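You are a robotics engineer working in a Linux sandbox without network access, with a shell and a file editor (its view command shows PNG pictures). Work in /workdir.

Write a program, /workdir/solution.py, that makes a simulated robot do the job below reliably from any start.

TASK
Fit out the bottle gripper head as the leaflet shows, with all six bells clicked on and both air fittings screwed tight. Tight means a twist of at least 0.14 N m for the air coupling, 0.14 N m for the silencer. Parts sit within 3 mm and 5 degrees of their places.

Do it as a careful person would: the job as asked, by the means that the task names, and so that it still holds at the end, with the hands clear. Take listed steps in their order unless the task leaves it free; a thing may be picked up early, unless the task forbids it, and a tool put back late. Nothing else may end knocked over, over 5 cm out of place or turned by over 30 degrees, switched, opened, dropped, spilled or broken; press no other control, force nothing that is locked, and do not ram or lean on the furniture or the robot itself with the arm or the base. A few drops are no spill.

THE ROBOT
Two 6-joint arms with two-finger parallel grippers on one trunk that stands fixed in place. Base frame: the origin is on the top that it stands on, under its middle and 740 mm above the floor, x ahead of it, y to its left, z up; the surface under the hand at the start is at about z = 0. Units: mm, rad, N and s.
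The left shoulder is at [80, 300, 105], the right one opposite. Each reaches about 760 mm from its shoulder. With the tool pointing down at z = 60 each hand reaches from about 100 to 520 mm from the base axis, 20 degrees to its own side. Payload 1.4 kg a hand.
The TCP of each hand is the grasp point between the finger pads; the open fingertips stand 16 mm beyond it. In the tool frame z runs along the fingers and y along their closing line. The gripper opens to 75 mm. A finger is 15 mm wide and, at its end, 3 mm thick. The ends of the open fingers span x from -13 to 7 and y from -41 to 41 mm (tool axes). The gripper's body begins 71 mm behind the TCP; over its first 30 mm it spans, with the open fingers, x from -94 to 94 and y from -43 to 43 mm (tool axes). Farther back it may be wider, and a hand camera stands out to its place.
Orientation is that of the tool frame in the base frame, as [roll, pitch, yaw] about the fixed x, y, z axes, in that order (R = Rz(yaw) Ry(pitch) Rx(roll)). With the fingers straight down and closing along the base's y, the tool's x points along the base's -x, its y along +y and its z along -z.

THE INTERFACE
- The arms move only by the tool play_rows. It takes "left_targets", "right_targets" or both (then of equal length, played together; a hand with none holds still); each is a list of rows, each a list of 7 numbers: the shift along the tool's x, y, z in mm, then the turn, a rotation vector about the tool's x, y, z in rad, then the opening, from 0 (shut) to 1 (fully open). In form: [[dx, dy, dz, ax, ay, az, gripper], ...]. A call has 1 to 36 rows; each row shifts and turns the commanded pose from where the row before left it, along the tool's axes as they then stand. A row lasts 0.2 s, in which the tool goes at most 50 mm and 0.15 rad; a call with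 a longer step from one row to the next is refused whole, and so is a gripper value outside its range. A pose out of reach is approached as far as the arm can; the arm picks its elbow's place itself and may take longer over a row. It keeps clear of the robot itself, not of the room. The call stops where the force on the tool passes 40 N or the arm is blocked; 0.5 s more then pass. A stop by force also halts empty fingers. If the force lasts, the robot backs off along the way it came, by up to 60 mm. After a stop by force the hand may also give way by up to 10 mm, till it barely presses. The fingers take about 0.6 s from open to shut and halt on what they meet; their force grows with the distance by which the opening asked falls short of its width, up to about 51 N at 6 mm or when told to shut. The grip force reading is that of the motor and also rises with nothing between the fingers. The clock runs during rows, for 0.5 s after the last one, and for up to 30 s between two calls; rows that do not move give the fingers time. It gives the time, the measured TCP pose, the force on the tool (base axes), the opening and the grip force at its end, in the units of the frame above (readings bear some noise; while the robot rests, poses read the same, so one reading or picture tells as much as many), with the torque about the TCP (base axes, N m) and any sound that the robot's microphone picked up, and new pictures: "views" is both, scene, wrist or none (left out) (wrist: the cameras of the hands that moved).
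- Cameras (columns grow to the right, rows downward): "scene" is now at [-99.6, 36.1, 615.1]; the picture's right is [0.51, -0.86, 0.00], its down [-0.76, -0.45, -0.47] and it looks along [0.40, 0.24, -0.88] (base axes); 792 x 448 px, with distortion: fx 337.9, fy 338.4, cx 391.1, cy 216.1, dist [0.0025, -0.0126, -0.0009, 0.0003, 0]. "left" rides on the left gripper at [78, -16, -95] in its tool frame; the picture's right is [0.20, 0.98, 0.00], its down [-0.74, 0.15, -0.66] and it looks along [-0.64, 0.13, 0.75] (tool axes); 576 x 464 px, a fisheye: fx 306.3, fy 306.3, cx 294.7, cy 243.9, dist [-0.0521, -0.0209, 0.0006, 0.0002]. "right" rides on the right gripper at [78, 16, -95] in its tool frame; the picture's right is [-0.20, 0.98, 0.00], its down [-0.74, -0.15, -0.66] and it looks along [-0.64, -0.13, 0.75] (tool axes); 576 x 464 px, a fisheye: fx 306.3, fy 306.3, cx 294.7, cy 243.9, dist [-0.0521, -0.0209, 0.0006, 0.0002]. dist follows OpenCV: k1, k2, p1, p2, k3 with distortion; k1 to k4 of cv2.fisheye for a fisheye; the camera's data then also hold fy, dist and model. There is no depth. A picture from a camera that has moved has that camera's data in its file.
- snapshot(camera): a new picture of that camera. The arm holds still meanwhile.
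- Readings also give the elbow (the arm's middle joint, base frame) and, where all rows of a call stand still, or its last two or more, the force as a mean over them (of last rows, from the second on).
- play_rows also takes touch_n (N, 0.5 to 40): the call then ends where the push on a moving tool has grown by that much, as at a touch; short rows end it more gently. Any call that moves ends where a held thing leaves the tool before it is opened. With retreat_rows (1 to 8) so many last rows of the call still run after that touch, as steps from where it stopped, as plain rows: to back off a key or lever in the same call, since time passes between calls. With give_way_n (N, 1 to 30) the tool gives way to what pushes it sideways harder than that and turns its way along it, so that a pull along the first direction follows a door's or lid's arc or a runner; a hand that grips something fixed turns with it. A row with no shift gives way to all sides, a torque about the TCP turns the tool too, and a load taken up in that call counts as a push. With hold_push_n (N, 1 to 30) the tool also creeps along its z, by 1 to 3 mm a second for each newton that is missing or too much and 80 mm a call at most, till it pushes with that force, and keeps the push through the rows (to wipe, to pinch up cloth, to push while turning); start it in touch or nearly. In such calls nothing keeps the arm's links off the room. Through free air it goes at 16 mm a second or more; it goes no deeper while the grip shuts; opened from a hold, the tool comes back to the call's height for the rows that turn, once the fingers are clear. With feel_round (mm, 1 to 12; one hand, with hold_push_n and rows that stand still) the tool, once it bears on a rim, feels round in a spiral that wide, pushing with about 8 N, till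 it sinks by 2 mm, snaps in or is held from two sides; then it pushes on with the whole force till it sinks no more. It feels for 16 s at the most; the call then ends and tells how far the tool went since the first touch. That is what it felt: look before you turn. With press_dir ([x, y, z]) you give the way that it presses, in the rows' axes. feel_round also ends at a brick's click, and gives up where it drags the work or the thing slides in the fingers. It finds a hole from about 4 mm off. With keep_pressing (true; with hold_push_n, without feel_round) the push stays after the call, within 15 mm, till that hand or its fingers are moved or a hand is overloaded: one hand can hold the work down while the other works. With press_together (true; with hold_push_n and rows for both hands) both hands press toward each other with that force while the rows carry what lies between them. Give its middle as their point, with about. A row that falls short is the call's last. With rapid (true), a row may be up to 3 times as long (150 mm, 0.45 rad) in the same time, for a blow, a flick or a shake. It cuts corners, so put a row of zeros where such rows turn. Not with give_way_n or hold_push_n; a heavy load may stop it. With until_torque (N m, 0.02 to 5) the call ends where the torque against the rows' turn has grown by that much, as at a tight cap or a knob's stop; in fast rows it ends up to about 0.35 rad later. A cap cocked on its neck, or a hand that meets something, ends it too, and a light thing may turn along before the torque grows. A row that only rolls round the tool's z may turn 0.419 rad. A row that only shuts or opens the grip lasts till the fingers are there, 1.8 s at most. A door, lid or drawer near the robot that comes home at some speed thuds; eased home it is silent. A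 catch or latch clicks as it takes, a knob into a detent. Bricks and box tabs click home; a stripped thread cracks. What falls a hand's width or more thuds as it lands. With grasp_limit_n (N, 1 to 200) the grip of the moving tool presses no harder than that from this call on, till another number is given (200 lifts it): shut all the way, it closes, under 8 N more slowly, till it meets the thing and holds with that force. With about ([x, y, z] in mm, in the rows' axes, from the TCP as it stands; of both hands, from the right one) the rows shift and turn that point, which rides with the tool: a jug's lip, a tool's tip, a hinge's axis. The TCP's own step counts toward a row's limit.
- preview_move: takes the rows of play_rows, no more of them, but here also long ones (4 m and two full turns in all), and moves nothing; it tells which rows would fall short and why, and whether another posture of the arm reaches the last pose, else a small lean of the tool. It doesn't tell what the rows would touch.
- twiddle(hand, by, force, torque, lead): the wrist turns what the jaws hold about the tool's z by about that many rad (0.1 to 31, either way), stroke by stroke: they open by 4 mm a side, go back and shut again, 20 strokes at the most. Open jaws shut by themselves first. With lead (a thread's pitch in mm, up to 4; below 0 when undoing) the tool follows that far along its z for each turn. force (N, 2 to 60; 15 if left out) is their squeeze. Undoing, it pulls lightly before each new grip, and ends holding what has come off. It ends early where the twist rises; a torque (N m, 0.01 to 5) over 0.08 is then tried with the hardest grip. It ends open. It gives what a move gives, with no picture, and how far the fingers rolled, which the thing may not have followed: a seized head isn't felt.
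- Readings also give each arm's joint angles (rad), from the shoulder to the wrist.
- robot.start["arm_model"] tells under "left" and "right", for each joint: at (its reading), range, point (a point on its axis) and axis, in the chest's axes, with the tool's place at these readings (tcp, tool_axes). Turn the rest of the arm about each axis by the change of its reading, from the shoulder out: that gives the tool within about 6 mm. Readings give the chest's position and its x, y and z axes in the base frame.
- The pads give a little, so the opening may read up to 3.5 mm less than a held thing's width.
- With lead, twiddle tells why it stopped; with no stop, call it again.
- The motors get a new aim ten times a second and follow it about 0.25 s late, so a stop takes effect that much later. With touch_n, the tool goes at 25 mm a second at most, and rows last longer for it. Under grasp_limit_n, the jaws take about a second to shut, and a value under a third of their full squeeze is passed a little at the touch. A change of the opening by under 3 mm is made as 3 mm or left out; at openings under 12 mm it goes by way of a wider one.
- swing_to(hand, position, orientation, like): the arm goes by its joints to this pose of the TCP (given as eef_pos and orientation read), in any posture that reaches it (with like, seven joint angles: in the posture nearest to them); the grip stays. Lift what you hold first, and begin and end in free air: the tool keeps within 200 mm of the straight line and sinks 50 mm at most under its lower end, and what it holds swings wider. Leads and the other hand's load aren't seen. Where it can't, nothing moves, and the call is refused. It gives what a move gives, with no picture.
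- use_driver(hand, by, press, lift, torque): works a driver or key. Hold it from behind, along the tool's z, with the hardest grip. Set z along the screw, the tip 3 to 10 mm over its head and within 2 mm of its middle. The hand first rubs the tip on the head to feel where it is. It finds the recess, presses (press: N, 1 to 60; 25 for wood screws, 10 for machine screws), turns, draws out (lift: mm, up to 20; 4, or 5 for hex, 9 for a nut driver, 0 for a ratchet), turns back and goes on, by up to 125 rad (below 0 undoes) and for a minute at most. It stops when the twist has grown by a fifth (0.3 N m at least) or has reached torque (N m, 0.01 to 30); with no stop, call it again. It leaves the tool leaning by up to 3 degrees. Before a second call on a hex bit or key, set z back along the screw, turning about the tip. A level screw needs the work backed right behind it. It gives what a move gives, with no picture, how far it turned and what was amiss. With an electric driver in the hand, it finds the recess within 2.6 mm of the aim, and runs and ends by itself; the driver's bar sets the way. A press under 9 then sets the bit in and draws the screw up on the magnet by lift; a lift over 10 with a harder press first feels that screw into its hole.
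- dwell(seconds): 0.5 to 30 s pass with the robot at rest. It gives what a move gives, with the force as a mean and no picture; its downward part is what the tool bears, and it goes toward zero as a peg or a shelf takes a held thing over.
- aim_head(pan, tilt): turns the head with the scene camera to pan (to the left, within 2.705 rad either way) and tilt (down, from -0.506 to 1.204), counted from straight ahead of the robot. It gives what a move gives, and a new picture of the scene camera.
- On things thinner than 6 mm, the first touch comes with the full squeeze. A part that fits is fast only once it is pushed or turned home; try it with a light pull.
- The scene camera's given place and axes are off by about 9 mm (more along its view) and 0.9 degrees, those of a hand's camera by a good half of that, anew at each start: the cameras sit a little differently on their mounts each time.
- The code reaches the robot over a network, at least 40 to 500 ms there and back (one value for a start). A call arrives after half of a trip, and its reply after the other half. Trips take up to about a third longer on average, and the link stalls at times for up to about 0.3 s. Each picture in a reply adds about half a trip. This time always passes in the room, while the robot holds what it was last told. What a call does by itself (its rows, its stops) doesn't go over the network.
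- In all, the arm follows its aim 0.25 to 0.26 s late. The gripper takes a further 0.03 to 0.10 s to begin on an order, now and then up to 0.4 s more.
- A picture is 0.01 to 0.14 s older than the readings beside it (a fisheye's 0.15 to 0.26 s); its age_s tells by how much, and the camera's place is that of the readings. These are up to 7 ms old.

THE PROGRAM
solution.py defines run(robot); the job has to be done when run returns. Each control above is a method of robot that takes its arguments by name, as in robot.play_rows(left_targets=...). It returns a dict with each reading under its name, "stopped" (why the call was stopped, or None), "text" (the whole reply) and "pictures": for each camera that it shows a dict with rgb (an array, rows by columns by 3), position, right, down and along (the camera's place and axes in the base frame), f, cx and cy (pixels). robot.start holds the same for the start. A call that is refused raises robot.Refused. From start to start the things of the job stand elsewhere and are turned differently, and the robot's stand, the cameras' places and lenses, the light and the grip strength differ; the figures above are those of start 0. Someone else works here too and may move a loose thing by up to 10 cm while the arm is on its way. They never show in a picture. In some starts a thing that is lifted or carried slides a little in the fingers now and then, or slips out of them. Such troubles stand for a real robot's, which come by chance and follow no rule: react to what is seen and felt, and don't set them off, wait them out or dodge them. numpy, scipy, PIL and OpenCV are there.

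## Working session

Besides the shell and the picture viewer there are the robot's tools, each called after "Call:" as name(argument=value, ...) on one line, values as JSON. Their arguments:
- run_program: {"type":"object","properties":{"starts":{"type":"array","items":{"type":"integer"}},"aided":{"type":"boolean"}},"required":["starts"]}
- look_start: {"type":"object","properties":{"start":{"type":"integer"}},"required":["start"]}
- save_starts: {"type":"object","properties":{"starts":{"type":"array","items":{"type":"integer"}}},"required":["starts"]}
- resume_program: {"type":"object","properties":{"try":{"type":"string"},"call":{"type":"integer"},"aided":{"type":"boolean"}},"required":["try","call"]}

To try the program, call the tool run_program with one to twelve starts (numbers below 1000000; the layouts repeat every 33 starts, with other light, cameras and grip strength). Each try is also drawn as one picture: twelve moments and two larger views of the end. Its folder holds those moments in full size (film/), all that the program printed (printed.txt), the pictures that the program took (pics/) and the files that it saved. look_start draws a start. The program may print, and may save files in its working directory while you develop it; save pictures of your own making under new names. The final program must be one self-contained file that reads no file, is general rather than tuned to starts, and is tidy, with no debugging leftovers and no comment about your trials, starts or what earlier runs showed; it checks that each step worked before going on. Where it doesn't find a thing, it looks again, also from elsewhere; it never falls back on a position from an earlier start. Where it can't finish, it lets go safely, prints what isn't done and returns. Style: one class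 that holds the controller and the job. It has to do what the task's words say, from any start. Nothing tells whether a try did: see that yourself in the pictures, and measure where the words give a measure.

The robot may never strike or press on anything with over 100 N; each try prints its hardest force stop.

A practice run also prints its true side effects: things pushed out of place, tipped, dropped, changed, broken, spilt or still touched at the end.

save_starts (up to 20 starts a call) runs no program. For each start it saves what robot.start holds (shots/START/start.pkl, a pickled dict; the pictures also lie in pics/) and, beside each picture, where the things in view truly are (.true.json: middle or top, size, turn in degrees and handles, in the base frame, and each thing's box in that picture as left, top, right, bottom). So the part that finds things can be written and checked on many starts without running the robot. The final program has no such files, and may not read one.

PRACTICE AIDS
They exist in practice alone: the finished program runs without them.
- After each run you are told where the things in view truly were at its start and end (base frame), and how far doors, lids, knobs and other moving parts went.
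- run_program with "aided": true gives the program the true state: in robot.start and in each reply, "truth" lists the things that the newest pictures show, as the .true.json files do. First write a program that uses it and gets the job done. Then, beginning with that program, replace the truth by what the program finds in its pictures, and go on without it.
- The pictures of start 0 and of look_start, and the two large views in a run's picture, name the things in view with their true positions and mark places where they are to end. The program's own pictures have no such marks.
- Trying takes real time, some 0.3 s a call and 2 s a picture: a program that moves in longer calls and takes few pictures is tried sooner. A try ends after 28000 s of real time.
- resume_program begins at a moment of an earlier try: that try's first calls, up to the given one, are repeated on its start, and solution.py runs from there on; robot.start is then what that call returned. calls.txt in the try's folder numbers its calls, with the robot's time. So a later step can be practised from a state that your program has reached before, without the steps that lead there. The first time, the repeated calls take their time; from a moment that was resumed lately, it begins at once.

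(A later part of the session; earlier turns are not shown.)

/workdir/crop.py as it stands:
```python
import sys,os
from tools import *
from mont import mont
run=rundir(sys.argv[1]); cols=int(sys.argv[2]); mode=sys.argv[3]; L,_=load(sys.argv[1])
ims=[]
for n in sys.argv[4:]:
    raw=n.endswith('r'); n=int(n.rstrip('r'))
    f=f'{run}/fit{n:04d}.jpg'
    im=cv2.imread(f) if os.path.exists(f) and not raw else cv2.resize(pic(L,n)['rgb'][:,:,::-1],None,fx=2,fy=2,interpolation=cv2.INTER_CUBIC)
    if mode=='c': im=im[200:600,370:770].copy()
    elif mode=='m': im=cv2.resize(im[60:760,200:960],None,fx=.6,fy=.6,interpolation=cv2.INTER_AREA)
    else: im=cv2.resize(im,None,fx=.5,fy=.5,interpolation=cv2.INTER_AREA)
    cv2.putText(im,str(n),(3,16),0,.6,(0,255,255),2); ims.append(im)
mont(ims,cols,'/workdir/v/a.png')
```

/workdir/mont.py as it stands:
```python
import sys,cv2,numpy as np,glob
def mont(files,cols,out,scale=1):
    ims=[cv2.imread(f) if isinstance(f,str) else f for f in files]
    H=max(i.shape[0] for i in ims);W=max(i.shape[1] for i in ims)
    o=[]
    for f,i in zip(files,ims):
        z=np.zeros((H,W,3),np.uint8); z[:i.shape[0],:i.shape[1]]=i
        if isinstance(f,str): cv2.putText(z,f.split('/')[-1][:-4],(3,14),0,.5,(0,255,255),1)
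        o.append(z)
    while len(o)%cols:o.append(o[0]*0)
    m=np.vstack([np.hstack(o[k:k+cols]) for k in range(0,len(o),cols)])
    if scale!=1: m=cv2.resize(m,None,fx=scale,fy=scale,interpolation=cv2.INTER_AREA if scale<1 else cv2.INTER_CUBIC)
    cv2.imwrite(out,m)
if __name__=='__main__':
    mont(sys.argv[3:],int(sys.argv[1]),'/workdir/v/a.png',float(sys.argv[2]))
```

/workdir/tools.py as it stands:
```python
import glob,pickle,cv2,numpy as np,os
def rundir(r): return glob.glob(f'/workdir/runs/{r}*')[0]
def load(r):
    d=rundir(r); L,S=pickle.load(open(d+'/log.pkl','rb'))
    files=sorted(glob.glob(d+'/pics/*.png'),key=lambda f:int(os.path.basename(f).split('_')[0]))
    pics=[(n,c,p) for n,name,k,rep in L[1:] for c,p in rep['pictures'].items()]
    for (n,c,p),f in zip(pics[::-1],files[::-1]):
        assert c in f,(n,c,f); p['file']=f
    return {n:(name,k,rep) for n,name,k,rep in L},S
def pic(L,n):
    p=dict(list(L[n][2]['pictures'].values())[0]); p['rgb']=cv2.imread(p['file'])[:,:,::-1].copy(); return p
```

```bash
cd /workdir; cut -c1-170 runs/012_start5/printed.txt | sed -n 14,140p; grep -n wrist runs/012_start5/calls.txt | cut -c1-60
```

```text
[64] coupling left -6.492107809106534 [373.76 371.51   0.  ] [  0. 146.   0.] lean 9.740282517224015 [301.3  193.11  62.48] 9.740282517224015
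[68]   pick coupling (0.86, array([373.65, 372.9 ,  -0.35]), array([-0.12,  1.38, -0.35]))
[71]   grip 25.9 53.8 [-0.43 -0.53  0.03  0.   -0.01 -0.  ]
[76]   plate [-0.06 -0.33  0.25]
[76]   held 0.66 73 [-0.49  0.12 -0.47  0.05  0.08  0.  ]
[76]   held 0.69 74 [-0.69  0.16 -0.19  0.11  0.52  0.  ]
[76]   miss [-0.68 -2.85  0.12  0.24 -0.32 -0.  ]
[77]    over off [ 1.05  0.43 20.37] [-0.15  0.38  0.11] F [-0.5, 0.4, 1.1] M [0.01, 0.06, -0.01] w 25.9 54.5 {}
[78]    over off [-0.49 -0.53 15.49] [ 0.05 -0.08 -0.22] F [0.3, 0.6, -0.3] M [0.01, 0.02, 0.01] w 25.9 54.0 {}
[79] stopped: stopped in row 4 (left hand): the force on the tool changed by as much as was asked; the commanded pose now lies on the row's line, as far along as the tool
[79]    touch off [-0.32  0.42  5.74] [ 0.09 -0.46  0.02] F [0.6, -0.2, -1.0] M [0.19, 0.33, -0.01] w 25.9 53.9 {}
[80]    press off [-0.02  0.92  5.24] [ 0.08 -0.24  0.13] F [0.4, 1.5, 7.1] M [0.07, -0.02, 0.03] w 25.9 53.3 {}
[82]    0 1 off [ 0.07 -0.37  4.82] [-0.1 -0.1  0.6] F [2.1, 0.7, 10.3] M [0.08, 0.06, 0.05] w 26.3 17.9 {}
[83]    0 2 off [ 0.02 -0.22  4.44] [-0.14 -0.14  0.18] F [2.4, -1.3, 11.9] M [0.01, 0.04, 0.03] w 26.3 18.2 {}
[84]    open off [-0.09 -0.02  5.24] [-0.14 -0.14  0.29] F [-0.8, -0.9, 0.6] M [-0.02, 0.01, 0.0] w 36.3 0.0 {}
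[88]    regrip off [-0.41  0.32  4.44] [ 0.17 -0.1   0.24] F [-2.3, -0.9, 0.0] M [-0.03, -0.05, 0.01] w 26.4 14.4 {}
[89]    1 1 off [-0.82 -0.56  4.11] [ 0.01 -0.08  0.66] F [-1.9, 0.6, 0.1] M [0.11, -0.02, 0.03] w 26.4 14.8 {}
[90]    1 2 off [-0.16 -0.22  3.93] [0.16 0.42 0.13] F [-1.4, 1.2, 0.8] M [-0.01, -0.04, 0.03] w 26.4 14.4 {}
[91]    open off [ 0.24 -0.42  3.83] [-0.    0.27 -0.22] F [1.0, 0.2, -1.0] M [0.0, 0.04, 0.05] w 36.4 0.1 {}
[94]    regrip off [-0.2   0.43  3.24] [0.1  0.01 0.01] F [-0.6, 0.3, 0.6] M [0.04, 0.0, -0.03] w 26.5 11.4 {}
[95]    2 1 off [-0.2  -0.27  3.34] [ 0.29 -0.01  0.6 ] F [-0.2, -0.7, -0.2] M [-0.05, 0.05, 0.04] w 26.7 11.4 {}
[96]    2 2 off [-0.36 -0.4   3.03] [-0.11  0.12  0.18] F [1.6, 0.6, 1.0] M [-0.08, -0.01, 0.06] w 26.5 11.8 {}
[97]    open off [-0.26 -0.3   2.83] [-0.17  0.02  0.06] F [1.8, 0.4, 0.7] M [0.0, 0.04, 0.02] w 35.5 0.1 {}
[100]    regrip off [-0.31  0.23  3.13] [0.15 0.31 0.29] F [-1.3, 0.0, 0.7] M [-0.05, -0.03, 0.01] w 26.4 13.7 {}
[101]    3 1 off [-0.51 -0.15  2.83] [-0.07 -0.21  0.49] F [-1.4, 1.1, 0.1] M [-0.06, 0.02, 0.04] w 26.5 14.3 {}
[102]    3 2 off [-0.36  0.3   2.53] [-0.08  0.17  0.18] F [-1.2, -0.8, 0.0] M [0.07, -0.08, -0.05] w 26.5 14.5 {}
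[103]    open off [-0.15 -0.21  2.75] [ 0.12  0.04 -0.11] F [0.9, 0.0, 0.3] M [-0.04, 0.01, 0.0] w 36.5 0.0 {}
[107]    regrip off [-0.3   0.23  2.84] [0.15 0.1  0.41] F [0.8, -1.1, -0.4] M [-0.02, 0.0, 0.02] w 26.5 9.7 {}
[108]    4 1 off [-0.42  0.16  2.41] [-0.33 -0.09  0.6 ] F [-1.3, 0.1, 1.2] M [0.02, 0.07, 0.06] w 26.7 10.3 {}
[109]    4 2 off [-0.44 -0.22  1.97] [0.45 0.03 0.01] F [-1.7, 2.2, 2.8] M [-0.09, 0.04, 0.03] w 26.7 10.5 {}
[110]    open off [-0.04 -0.53  2.17] [ 0.48  0.08 -0.1 ] F [-1.2, 0.6, -0.4] M [-0.04, -0.03, 0.0] w 35.6 0.0 {}
[113]    regrip off [-0.2   0.04  1.83] [0.03 0.11 0.24] F [-2.0, 1.1, 0.0] M [-0.1, -0.09, -0.01] w 26.4 14.1 {}
[114]    5 1 off [-0.39 -0.65  1.32] [-0.02  0.1   0.37] F [-2.6, 0.4, 0.1] M [0.03, -0.04, 0.03] w 26.4 13.9 {}
[115]    5 2 off [-0.35  0.21  1.14] [-0.02  0.05  0.41] F [-0.4, -0.8, -0.5] M [0.08, 0.0, 0.07] w 26.4 14.1 {}
[116]    open off [0.36 0.21 0.17] [-0.13 -0.13 -0.23] F [0.3, -0.1, -0.2] M [0.02, 0.01, -0.01] w 36.4 0.0 {}
[119]    regrip off [-0.59 -0.66  1.13] [0.15 0.09 0.41] F [0.6, 0.2, 1.0] M [0.02, 0.01, -0.03] w 26.4 11.0 {}
[120]    6 1 off [-0.7  -0.04  0.92] [-0.03  0.09  0.94] F [-2.3, 0.5, -0.6] M [-0.17, -0.01, 0.01] w 26.4 10.8 {}
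[121]    6 2 off [-0.23  0.41  0.74] [-0.1   0.33 -0.22] F [0.8, -1.3, 0.2] M [0.12, -0.08, 0.05] w 26.4 11.1 {}
[122]    open off [0.06 0.61 0.66] [-0.13  0.08 -0.28] F [1.3, -0.1, 0.2] M [-0.02, 0.0, 0.01] w 36.4 0.2 {}
[125]    regrip off [ 0.22  0.44 -0.05] [0.1  0.01 0.12] F [1.8, -1.6, 0.8] M [0.06, 0.1, 0.01] w 26.1 14.5 {}
[126]    7 1 off [-0.2  -0.23 -0.5 ] [-0.32  0.32  0.89] F [-1.6, 0.5, 0.5] M [0.01, -0.05, 0.0] w 26.1 14.4 {}
[127]    7 2 off [-0.13  0.22 -0.83] [ 0.07 -0.13  0.06] F [0.8, -0.4, 3.7] M [0.03, -0.03, 0.04] w 26.1 14.6 {}
[128]    open off [ 0.29  0.51 -1.8 ] [ 0.17 -0.19 -0.28] F [-0.3, 0.6, 0.0] M [-0.01, -0.01, 0.05] w 36.1 0.1 {}
[132]    regrip off [ 0.12  0.65 -0.35] [0.05 0.04 0.24] F [0.8, 0.1, -0.2] M [-0.03, -0.03, 0.04] w 26.1 10.4 {}
[133]    8 1 off [-0.48 -0.43 -0.77] [ 0.06 -0.07  0.77] F [-1.7, 0.9, 2.2] M [0.01, 0.0, 0.05] w 26.1 10.7 {}
[134]    8 2 off [-0.41 -0.29 -1.04] [ 0.25  0.23 -0.1 ] F [-1.0, 0.5, -0.8] M [0.01, -0.03, 0.06] w 26.1 9.8 {}
[135]    open off [ 0.77 -0.9  -1.32] [ 0.12 -0.17 -0.05] F [0.1, -0.6, 0.5] M [0.04, 0.03, 0.0] w 36.1 0.1 {}
[138]    regrip off [-0.48 -0.25 -0.36] [0.13 0.05 0.29] F [1.0, -0.3, 0.8] M [0.06, 0.08, -0.01] w 26.0 9.8 {}
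[139]    9 1 off [-0.98 -0.42 -0.79] [-0.05  0.2   0.66] F [-2.4, 1.2, -0.2] M [0.01, -0.08, 0.03] w 26.0 9.2 {}
[140]    9 2 off [-0.52 -0.08 -1.15] [0.02 0.1  0.01] F [0.9, 1.7, 2.0] M [-0.02, -0.02, 0.07] w 26.0 8.8 {}
[141]    open off [ 0.78 -0.39 -1.62] [-0.03 -0.19 -0.22] F [1.0, -0.1, 0.2] M [0.0, 0.01, 0.01] w 36.0 0.0 {}
[144]    regrip off [-0.17  0.45 -1.05] [0.1  0.01 0.12] F [0.2, -0.8, -0.4] M [0.0, 0.04, -0.02] w 25.9 10.6 {}
[145]    10 1 off [-0.76 -0.23 -1.54] [ 0.15 -0.39  0.37] F [-1.9, 0.8, 0.9] M [-0.12, -0.01, 0.07] w 26.0 10.7 {}
[146]    10 2 off [ 0.08 -0.47 -2.25] [0.14 0.29 0.41] F [-1.3, 1.7, 0.8] M [-0.08, -0.05, 0.07] w 25.9 10.7 {}
[147]    open off [ 0.19 -1.07 -3.46] [-0.12  0.2   0.01] F [1.1, -0.1, 0.0] M [0.01, 0.02, 0.0] w 35.9 0.1 {}
[150]    regrip off [ 0.03  0.86 -2.34] [0.1  0.   0.41] F [0.8, -0.3, -0.2] M [0.04, 0.11, -0.04] w 25.7 14.7 {}
[151]    11 1 off [-0.28  0.18 -2.47] [-0.13  0.01  0.83] F [2.8, -1.5, 0.9] M [0.17, 0.13, 0.03] w 25.7 15.4 {}
[152] stopped: stopped in row 5 (left hand): the torque grew by the amount asked; the commanded pose is now the measured one
[152]    11 2 off [-0.49  0.44 -2.84] [ 0.26 -0.27 21.9 ] F [-2.1, 1.3, 0.4] M [-0.03, 0.01, -0.03] w 25.7 15.1 {}
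[152] time: 321.1
left_eef_pos: [303.7, 195.7, 59.7]
left_orientation: [-3.117, -0.012, 2.96]
left_wrist_force: [-2.1, 1.3, 0.4]
left_torque: [-0.03, 0.01, -0.03]
left_width: 25.7
left_finger_force: 15.1
left_joint angles: [0.36, 0.178, 0.0, 1.897, 1.075, 1.545, 0.178]
left_elbow: [122.0, 277.1, 365.0]
right_eef_pos: [-77.7, -581.8, 293.0]
right_orientation: [3.136, 0.55, 1.133]
right_wrist_force: [0.4, 0.3, -1.1]
right_torque: [-0.04, 0.02, -0.03]
right_width: 75.0
right_finger_force: 0.1
right_joint angles: [-2.032, 0.016, 0.0, 1.15, 1.426, 1.553, -0.017]
right_elbow: [48.8, -322.0, 369.1]
left jo
[153]    open off [-0.7  -0.06 -2.75] [ 0.26 -0.28 22.02] F [0.1, -0.4, -0.7] M [0.0, -0.02, -0.03] w 35.8 0.0 {}
[157]    grip 15 off [-0.47 -0.55 -1.86] [-0.    0.05  0.41] F [-2.3, 0.5, -0.7] M [-0.07, -0.07, 0.03] w 26.3 13.1 {}
[158]    1 off [-0.1   0.13 -2.16] [-0.11 -0.14  0.64] F [-0.4, -0.4, -0.2] M [0.07, 0.1, 0.05] w 26.3 12.6 {}
[159]    2 off [-0.11 -0.31 -2.46] [0.   0.26 0.7 ] F [-1.6, 0.6, 1.7] M [-0.03, -0.04, 0.17] w 25.9 11.0 {}
[160]    3 off [-0.5  -0.15 -2.34] [-0.17 -0.44  0.43] F [-2.2, 0.1, 0.8] M [0.03, 0.02, 0.19] w 26.4 12.9 {}
[161]    4 off [-0.27  0.   -2.52] [ 0.02  0.29 -0.27] F [-2.7, 0.4, 1.0] M [-0.01, -0.05, 0.19] w 26.7 15.0 {}
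[162]    5 off [-0.54 -0.26 -2.79] [ 0.2   0.29 -0.44] F [-3.4, 0.2, 0.2] M [-0.12, -0.05, 0.1] w 26.5 14.3 {}
[163]    6 off [-0.12 -0.24 -3.24] [-0.06 -0.22 -0.2 ] F [0.2, 0.9, 5.7] M [0.01, 0.02, 0.03] w 26.3 12.8 {}
[164]    7 off [ 0.7  -0.14 -3.  ] [-0.04 -0.19  0.31] F [2.2, 0.3, 1.3] M [-0.04, 0.03, 0.23] w 25.9 10.8 {}
[165]    8 off [ 0.82 -0.13 -3.16] [-0.21 -0.13  0.72] F [-1.8, -0.4, -0.2] M [0.07, 0.02, 0.17] w 26.3 12.9 {}
[169]    grip 20 off [-0.15  0.37 -3.35] [ 0.12  0.36 -0.69] F [-1.8, -0.1, 0.3] M [-0.01, -0.11, 0.0] w 26.3 16.5 {}
[170]    1 off [ 0.31  0.73 -3.05] [-0.06  0.04  0.81] F [0.1, -1.0, -3.1] M [0.03, 0.08, 0.0] w 26.1 16.0 {}
[171]    2 off [ 0.7   0.58 -3.13] [ 0.04 -0.12  1.05] F [-0.3, -0.2, -2.3] M [-0.04, -0.03, 0.24] w 25.7 15.6 {}
[172]    3 off [ 0.43  0.14 -3.19] [ 0.49 -0.24  0.31] F [-2.5, 0.9, -2.9] M [-0.06, -0.1, 0.32] w 25.9 16.6 {}
[173]    4 off [ 0.33 -0.02 -2.69] [ 0.33 -0.06  0.13] F [-1.0, 0.9, -4.9] M [0.04, 0.04, 0.22] w 26.3 18.6 {}
[174]    5 off [-0.27 -0.36 -2.51] [-0.42 -0.12 -0.26] F [-1.4, 0.3, -1.7] M [0.07, -0.01, 0.24] w 26.4 19.8 {}
[175]    6 off [-0.12 -0.44 -2.75] [-0.04  0.04 -0.49] F [-1.3, 2.1, -0.2] M [-0.07, -0.06, 0.09] w 26.3 18.6 {}
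[176]    7 off [ 0.1  -0.12 -2.72] [-0.23  0.25 -0.32] F [-0.1, 0.1, -1.0] M [0.02, -0.03, 0.06] w 26.0 17.6 {}
[177]    8 off [-0.77 -0.52 -2.66] [-0.07 -0.21  0.54] F [0.7, 1.4, 1.7] M [-0.04, 0.03, 0.25] w 25.7 16.5 {}
[181]    grip 25 off [-0.66 -0.01 -3.98] [-0.41 -0.07 -0.56] F [2.5, -0.1, 1.3] M [0.07, 0.19, -0.01] w 26.3 21.6 {}
[182]    1 off [-0.38 -0.37 -3.56] [0.2  0.48 0.92] F [2.0, -0.3, -0.3] M [0.05, 0.04, 0.1] w 26.3 20.8 {}
[183]    2 off [-0.08  0.1  -3.43] [ 0.11 -0.21 -0.15] F [-1.9, 0.4, -4.0] M [-0.07, 0.07, 0.08] w 25.6 25.2 {}
[184]    3 off [ 0.39  0.43 -3.33] [0.22 0.45 1.67] F [-2.5, 0.2, -5.2] M [-0.04, -0.07, 0.44] w 25.7 25.0 {}
[185]    4 off [ 0.62  0.39 -2.91] [-0.14 -0.18 -0.03] F [-1.1, -0.9, -3.2] M [0.1, 0.03, 0.35] w 26.1 27.5 {}
[186]    5 off [ 0.57  0.42 -2.54] [ 0.35 -0.21 -0.55] F [-1.6, 0.0, -5.3] M [-0.04, 0.0, 0.3] w 26.3 27.6 {}
[187]    6 off [ 0.17  0.15 -2.24] [-0.06 -0.22 -0.2 ] F [-2.1, 0.5, -3.9] M [0.05, 0.04, 0.17] w 26.1 27.4 {}
[188]    7 off [ 0.41  0.58 -2.2 ] [-0.31 -0.19 -0.83] F [-1.8, 0.2, -1.2] M [0.11, 0.01, 0.14] w 25.7 25.6 {}
[189]    8 off [-0.47 -0.53 -2.26] [0.24 0.14 1.06] F [-1.3, 2.4, 0.7] M [-0.31, -0.03, 0.3] w 25.7 25.0 {}
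[193] cpu 7 wall 330 sim 370
```

```bash
cd /workdir; python3 - <<'E'
from tools import *
L,S=load('012'); print([n for n in L if L[n][2]['pictures']])
E
python3 crop.py 012 4 c 76 87r 106r 131r 156r 168r 180r 192r; tail -c 600 runs/012_start5/printed.txt; ls runs/012_start5
```

```text
[32, 36, 44, 52, 60, 68, 76, 87, 106, 131, 156, 168, 180, 192]
.44] w 25.7 25.0 {}
[185]    4 off [ 0.62  0.39 -2.91] [-0.14 -0.18 -0.03] F [-1.1, -0.9, -3.2] M [0.1, 0.03, 0.35] w 26.1 27.5 {}
[186]    5 off [ 0.57  0.42 -2.54] [ 0.35 -0.21 -0.55] F [-1.6, 0.0, -5.3] M [-0.04, 0.0, 0.3] w 26.3 27.6 {}
[187]    6 off [ 0.17  0.15 -2.24] [-0.06 -0.22 -0.2 ] F [-2.1, 0.5, -3.9] M [0.05, 0.04, 0.17] w 26.1 27.4 {}
[188]    7 off [ 0.41  0.58 -2.2 ] [-0.31 -0.19 -0.83] F [-1.8, 0.2, -1.2] M [0.11, 0.01, 0.14] w 25.7 25.6 {}
[189]    8 off [-0.47 -0.53 -2.26] [0.24 0.14 1.06] F [-1.3, 2.4, 0.7] M [-0.31, -0.03, 0.3] w 25.7 25.0 {}
[193] cpu 7 wall 330 sim 370
calls.txt
film
film.png
fit0036.jpg
fit0044.jpg
fit0052.jpg
fit0060.jpg
fit0068.jpg
fit0076.jpg
log.pkl
pics
printed.txt
solution.py
```

View /workdir/v/a.png

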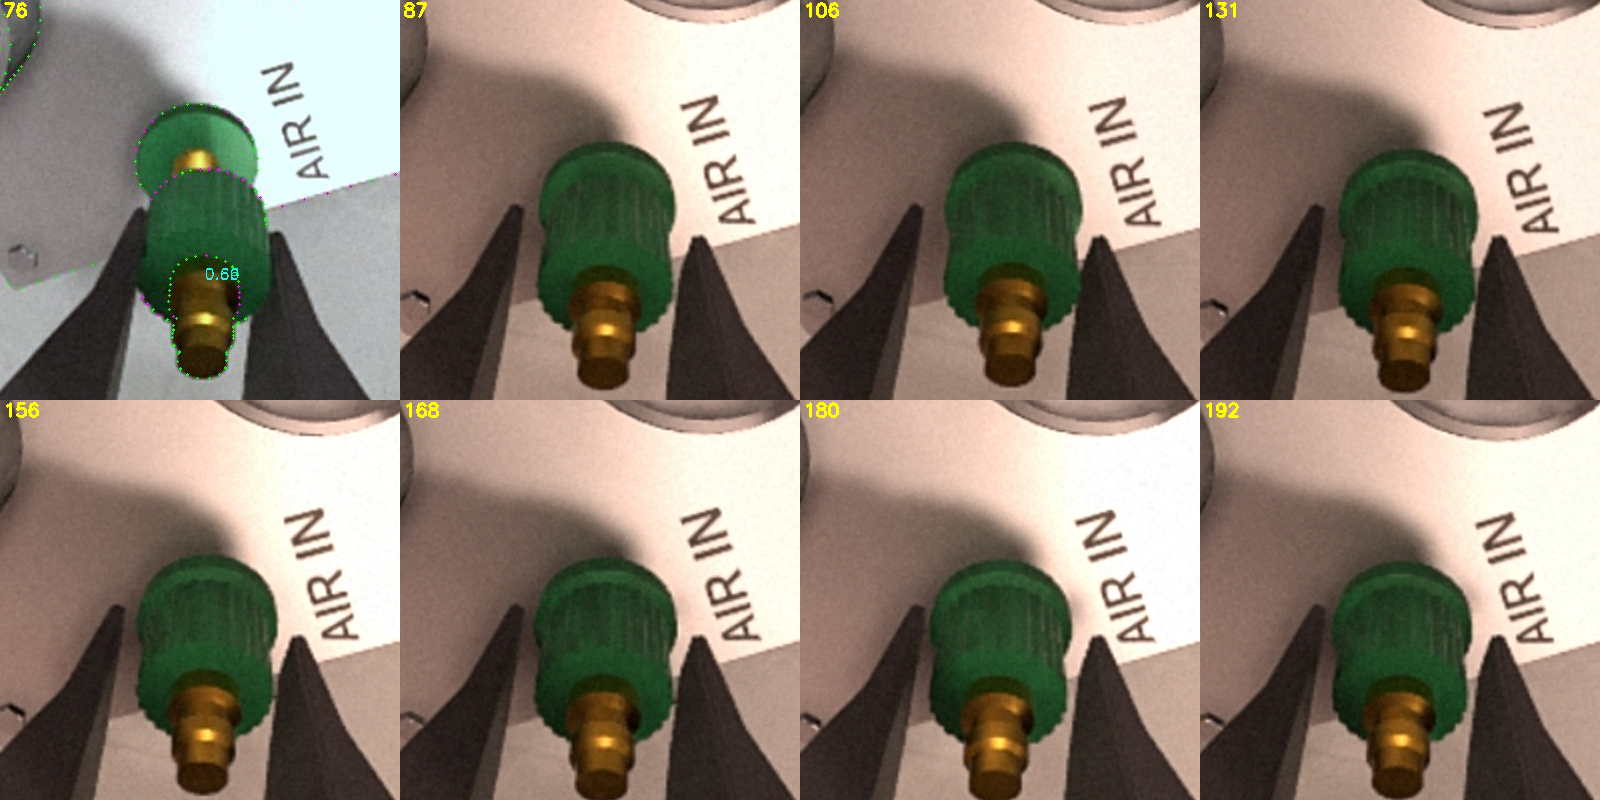

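```bash
cd /workdir; python3 - <<'E'
from tools import *
L,S=load('009'); print([n for n in L if L[n][2]['pictures']])
E
python3 crop.py 009 4 c 56r 81r 103r 125r 151r 42r 91r 137r; python3 - <<'E'
import cv2
a=cv2.imread('/workdir/v/a.png'); cv2.imwrite('/workdir/v/a.png',cv2.resize(a,None,fx=.9,fy=.9))
E
```

```text
[32, 35, 42, 44, 56, 60, 69, 81, 85, 91, 103, 107, 114, 116, 125, 129, 137, 151, 155, 164, 181]
```

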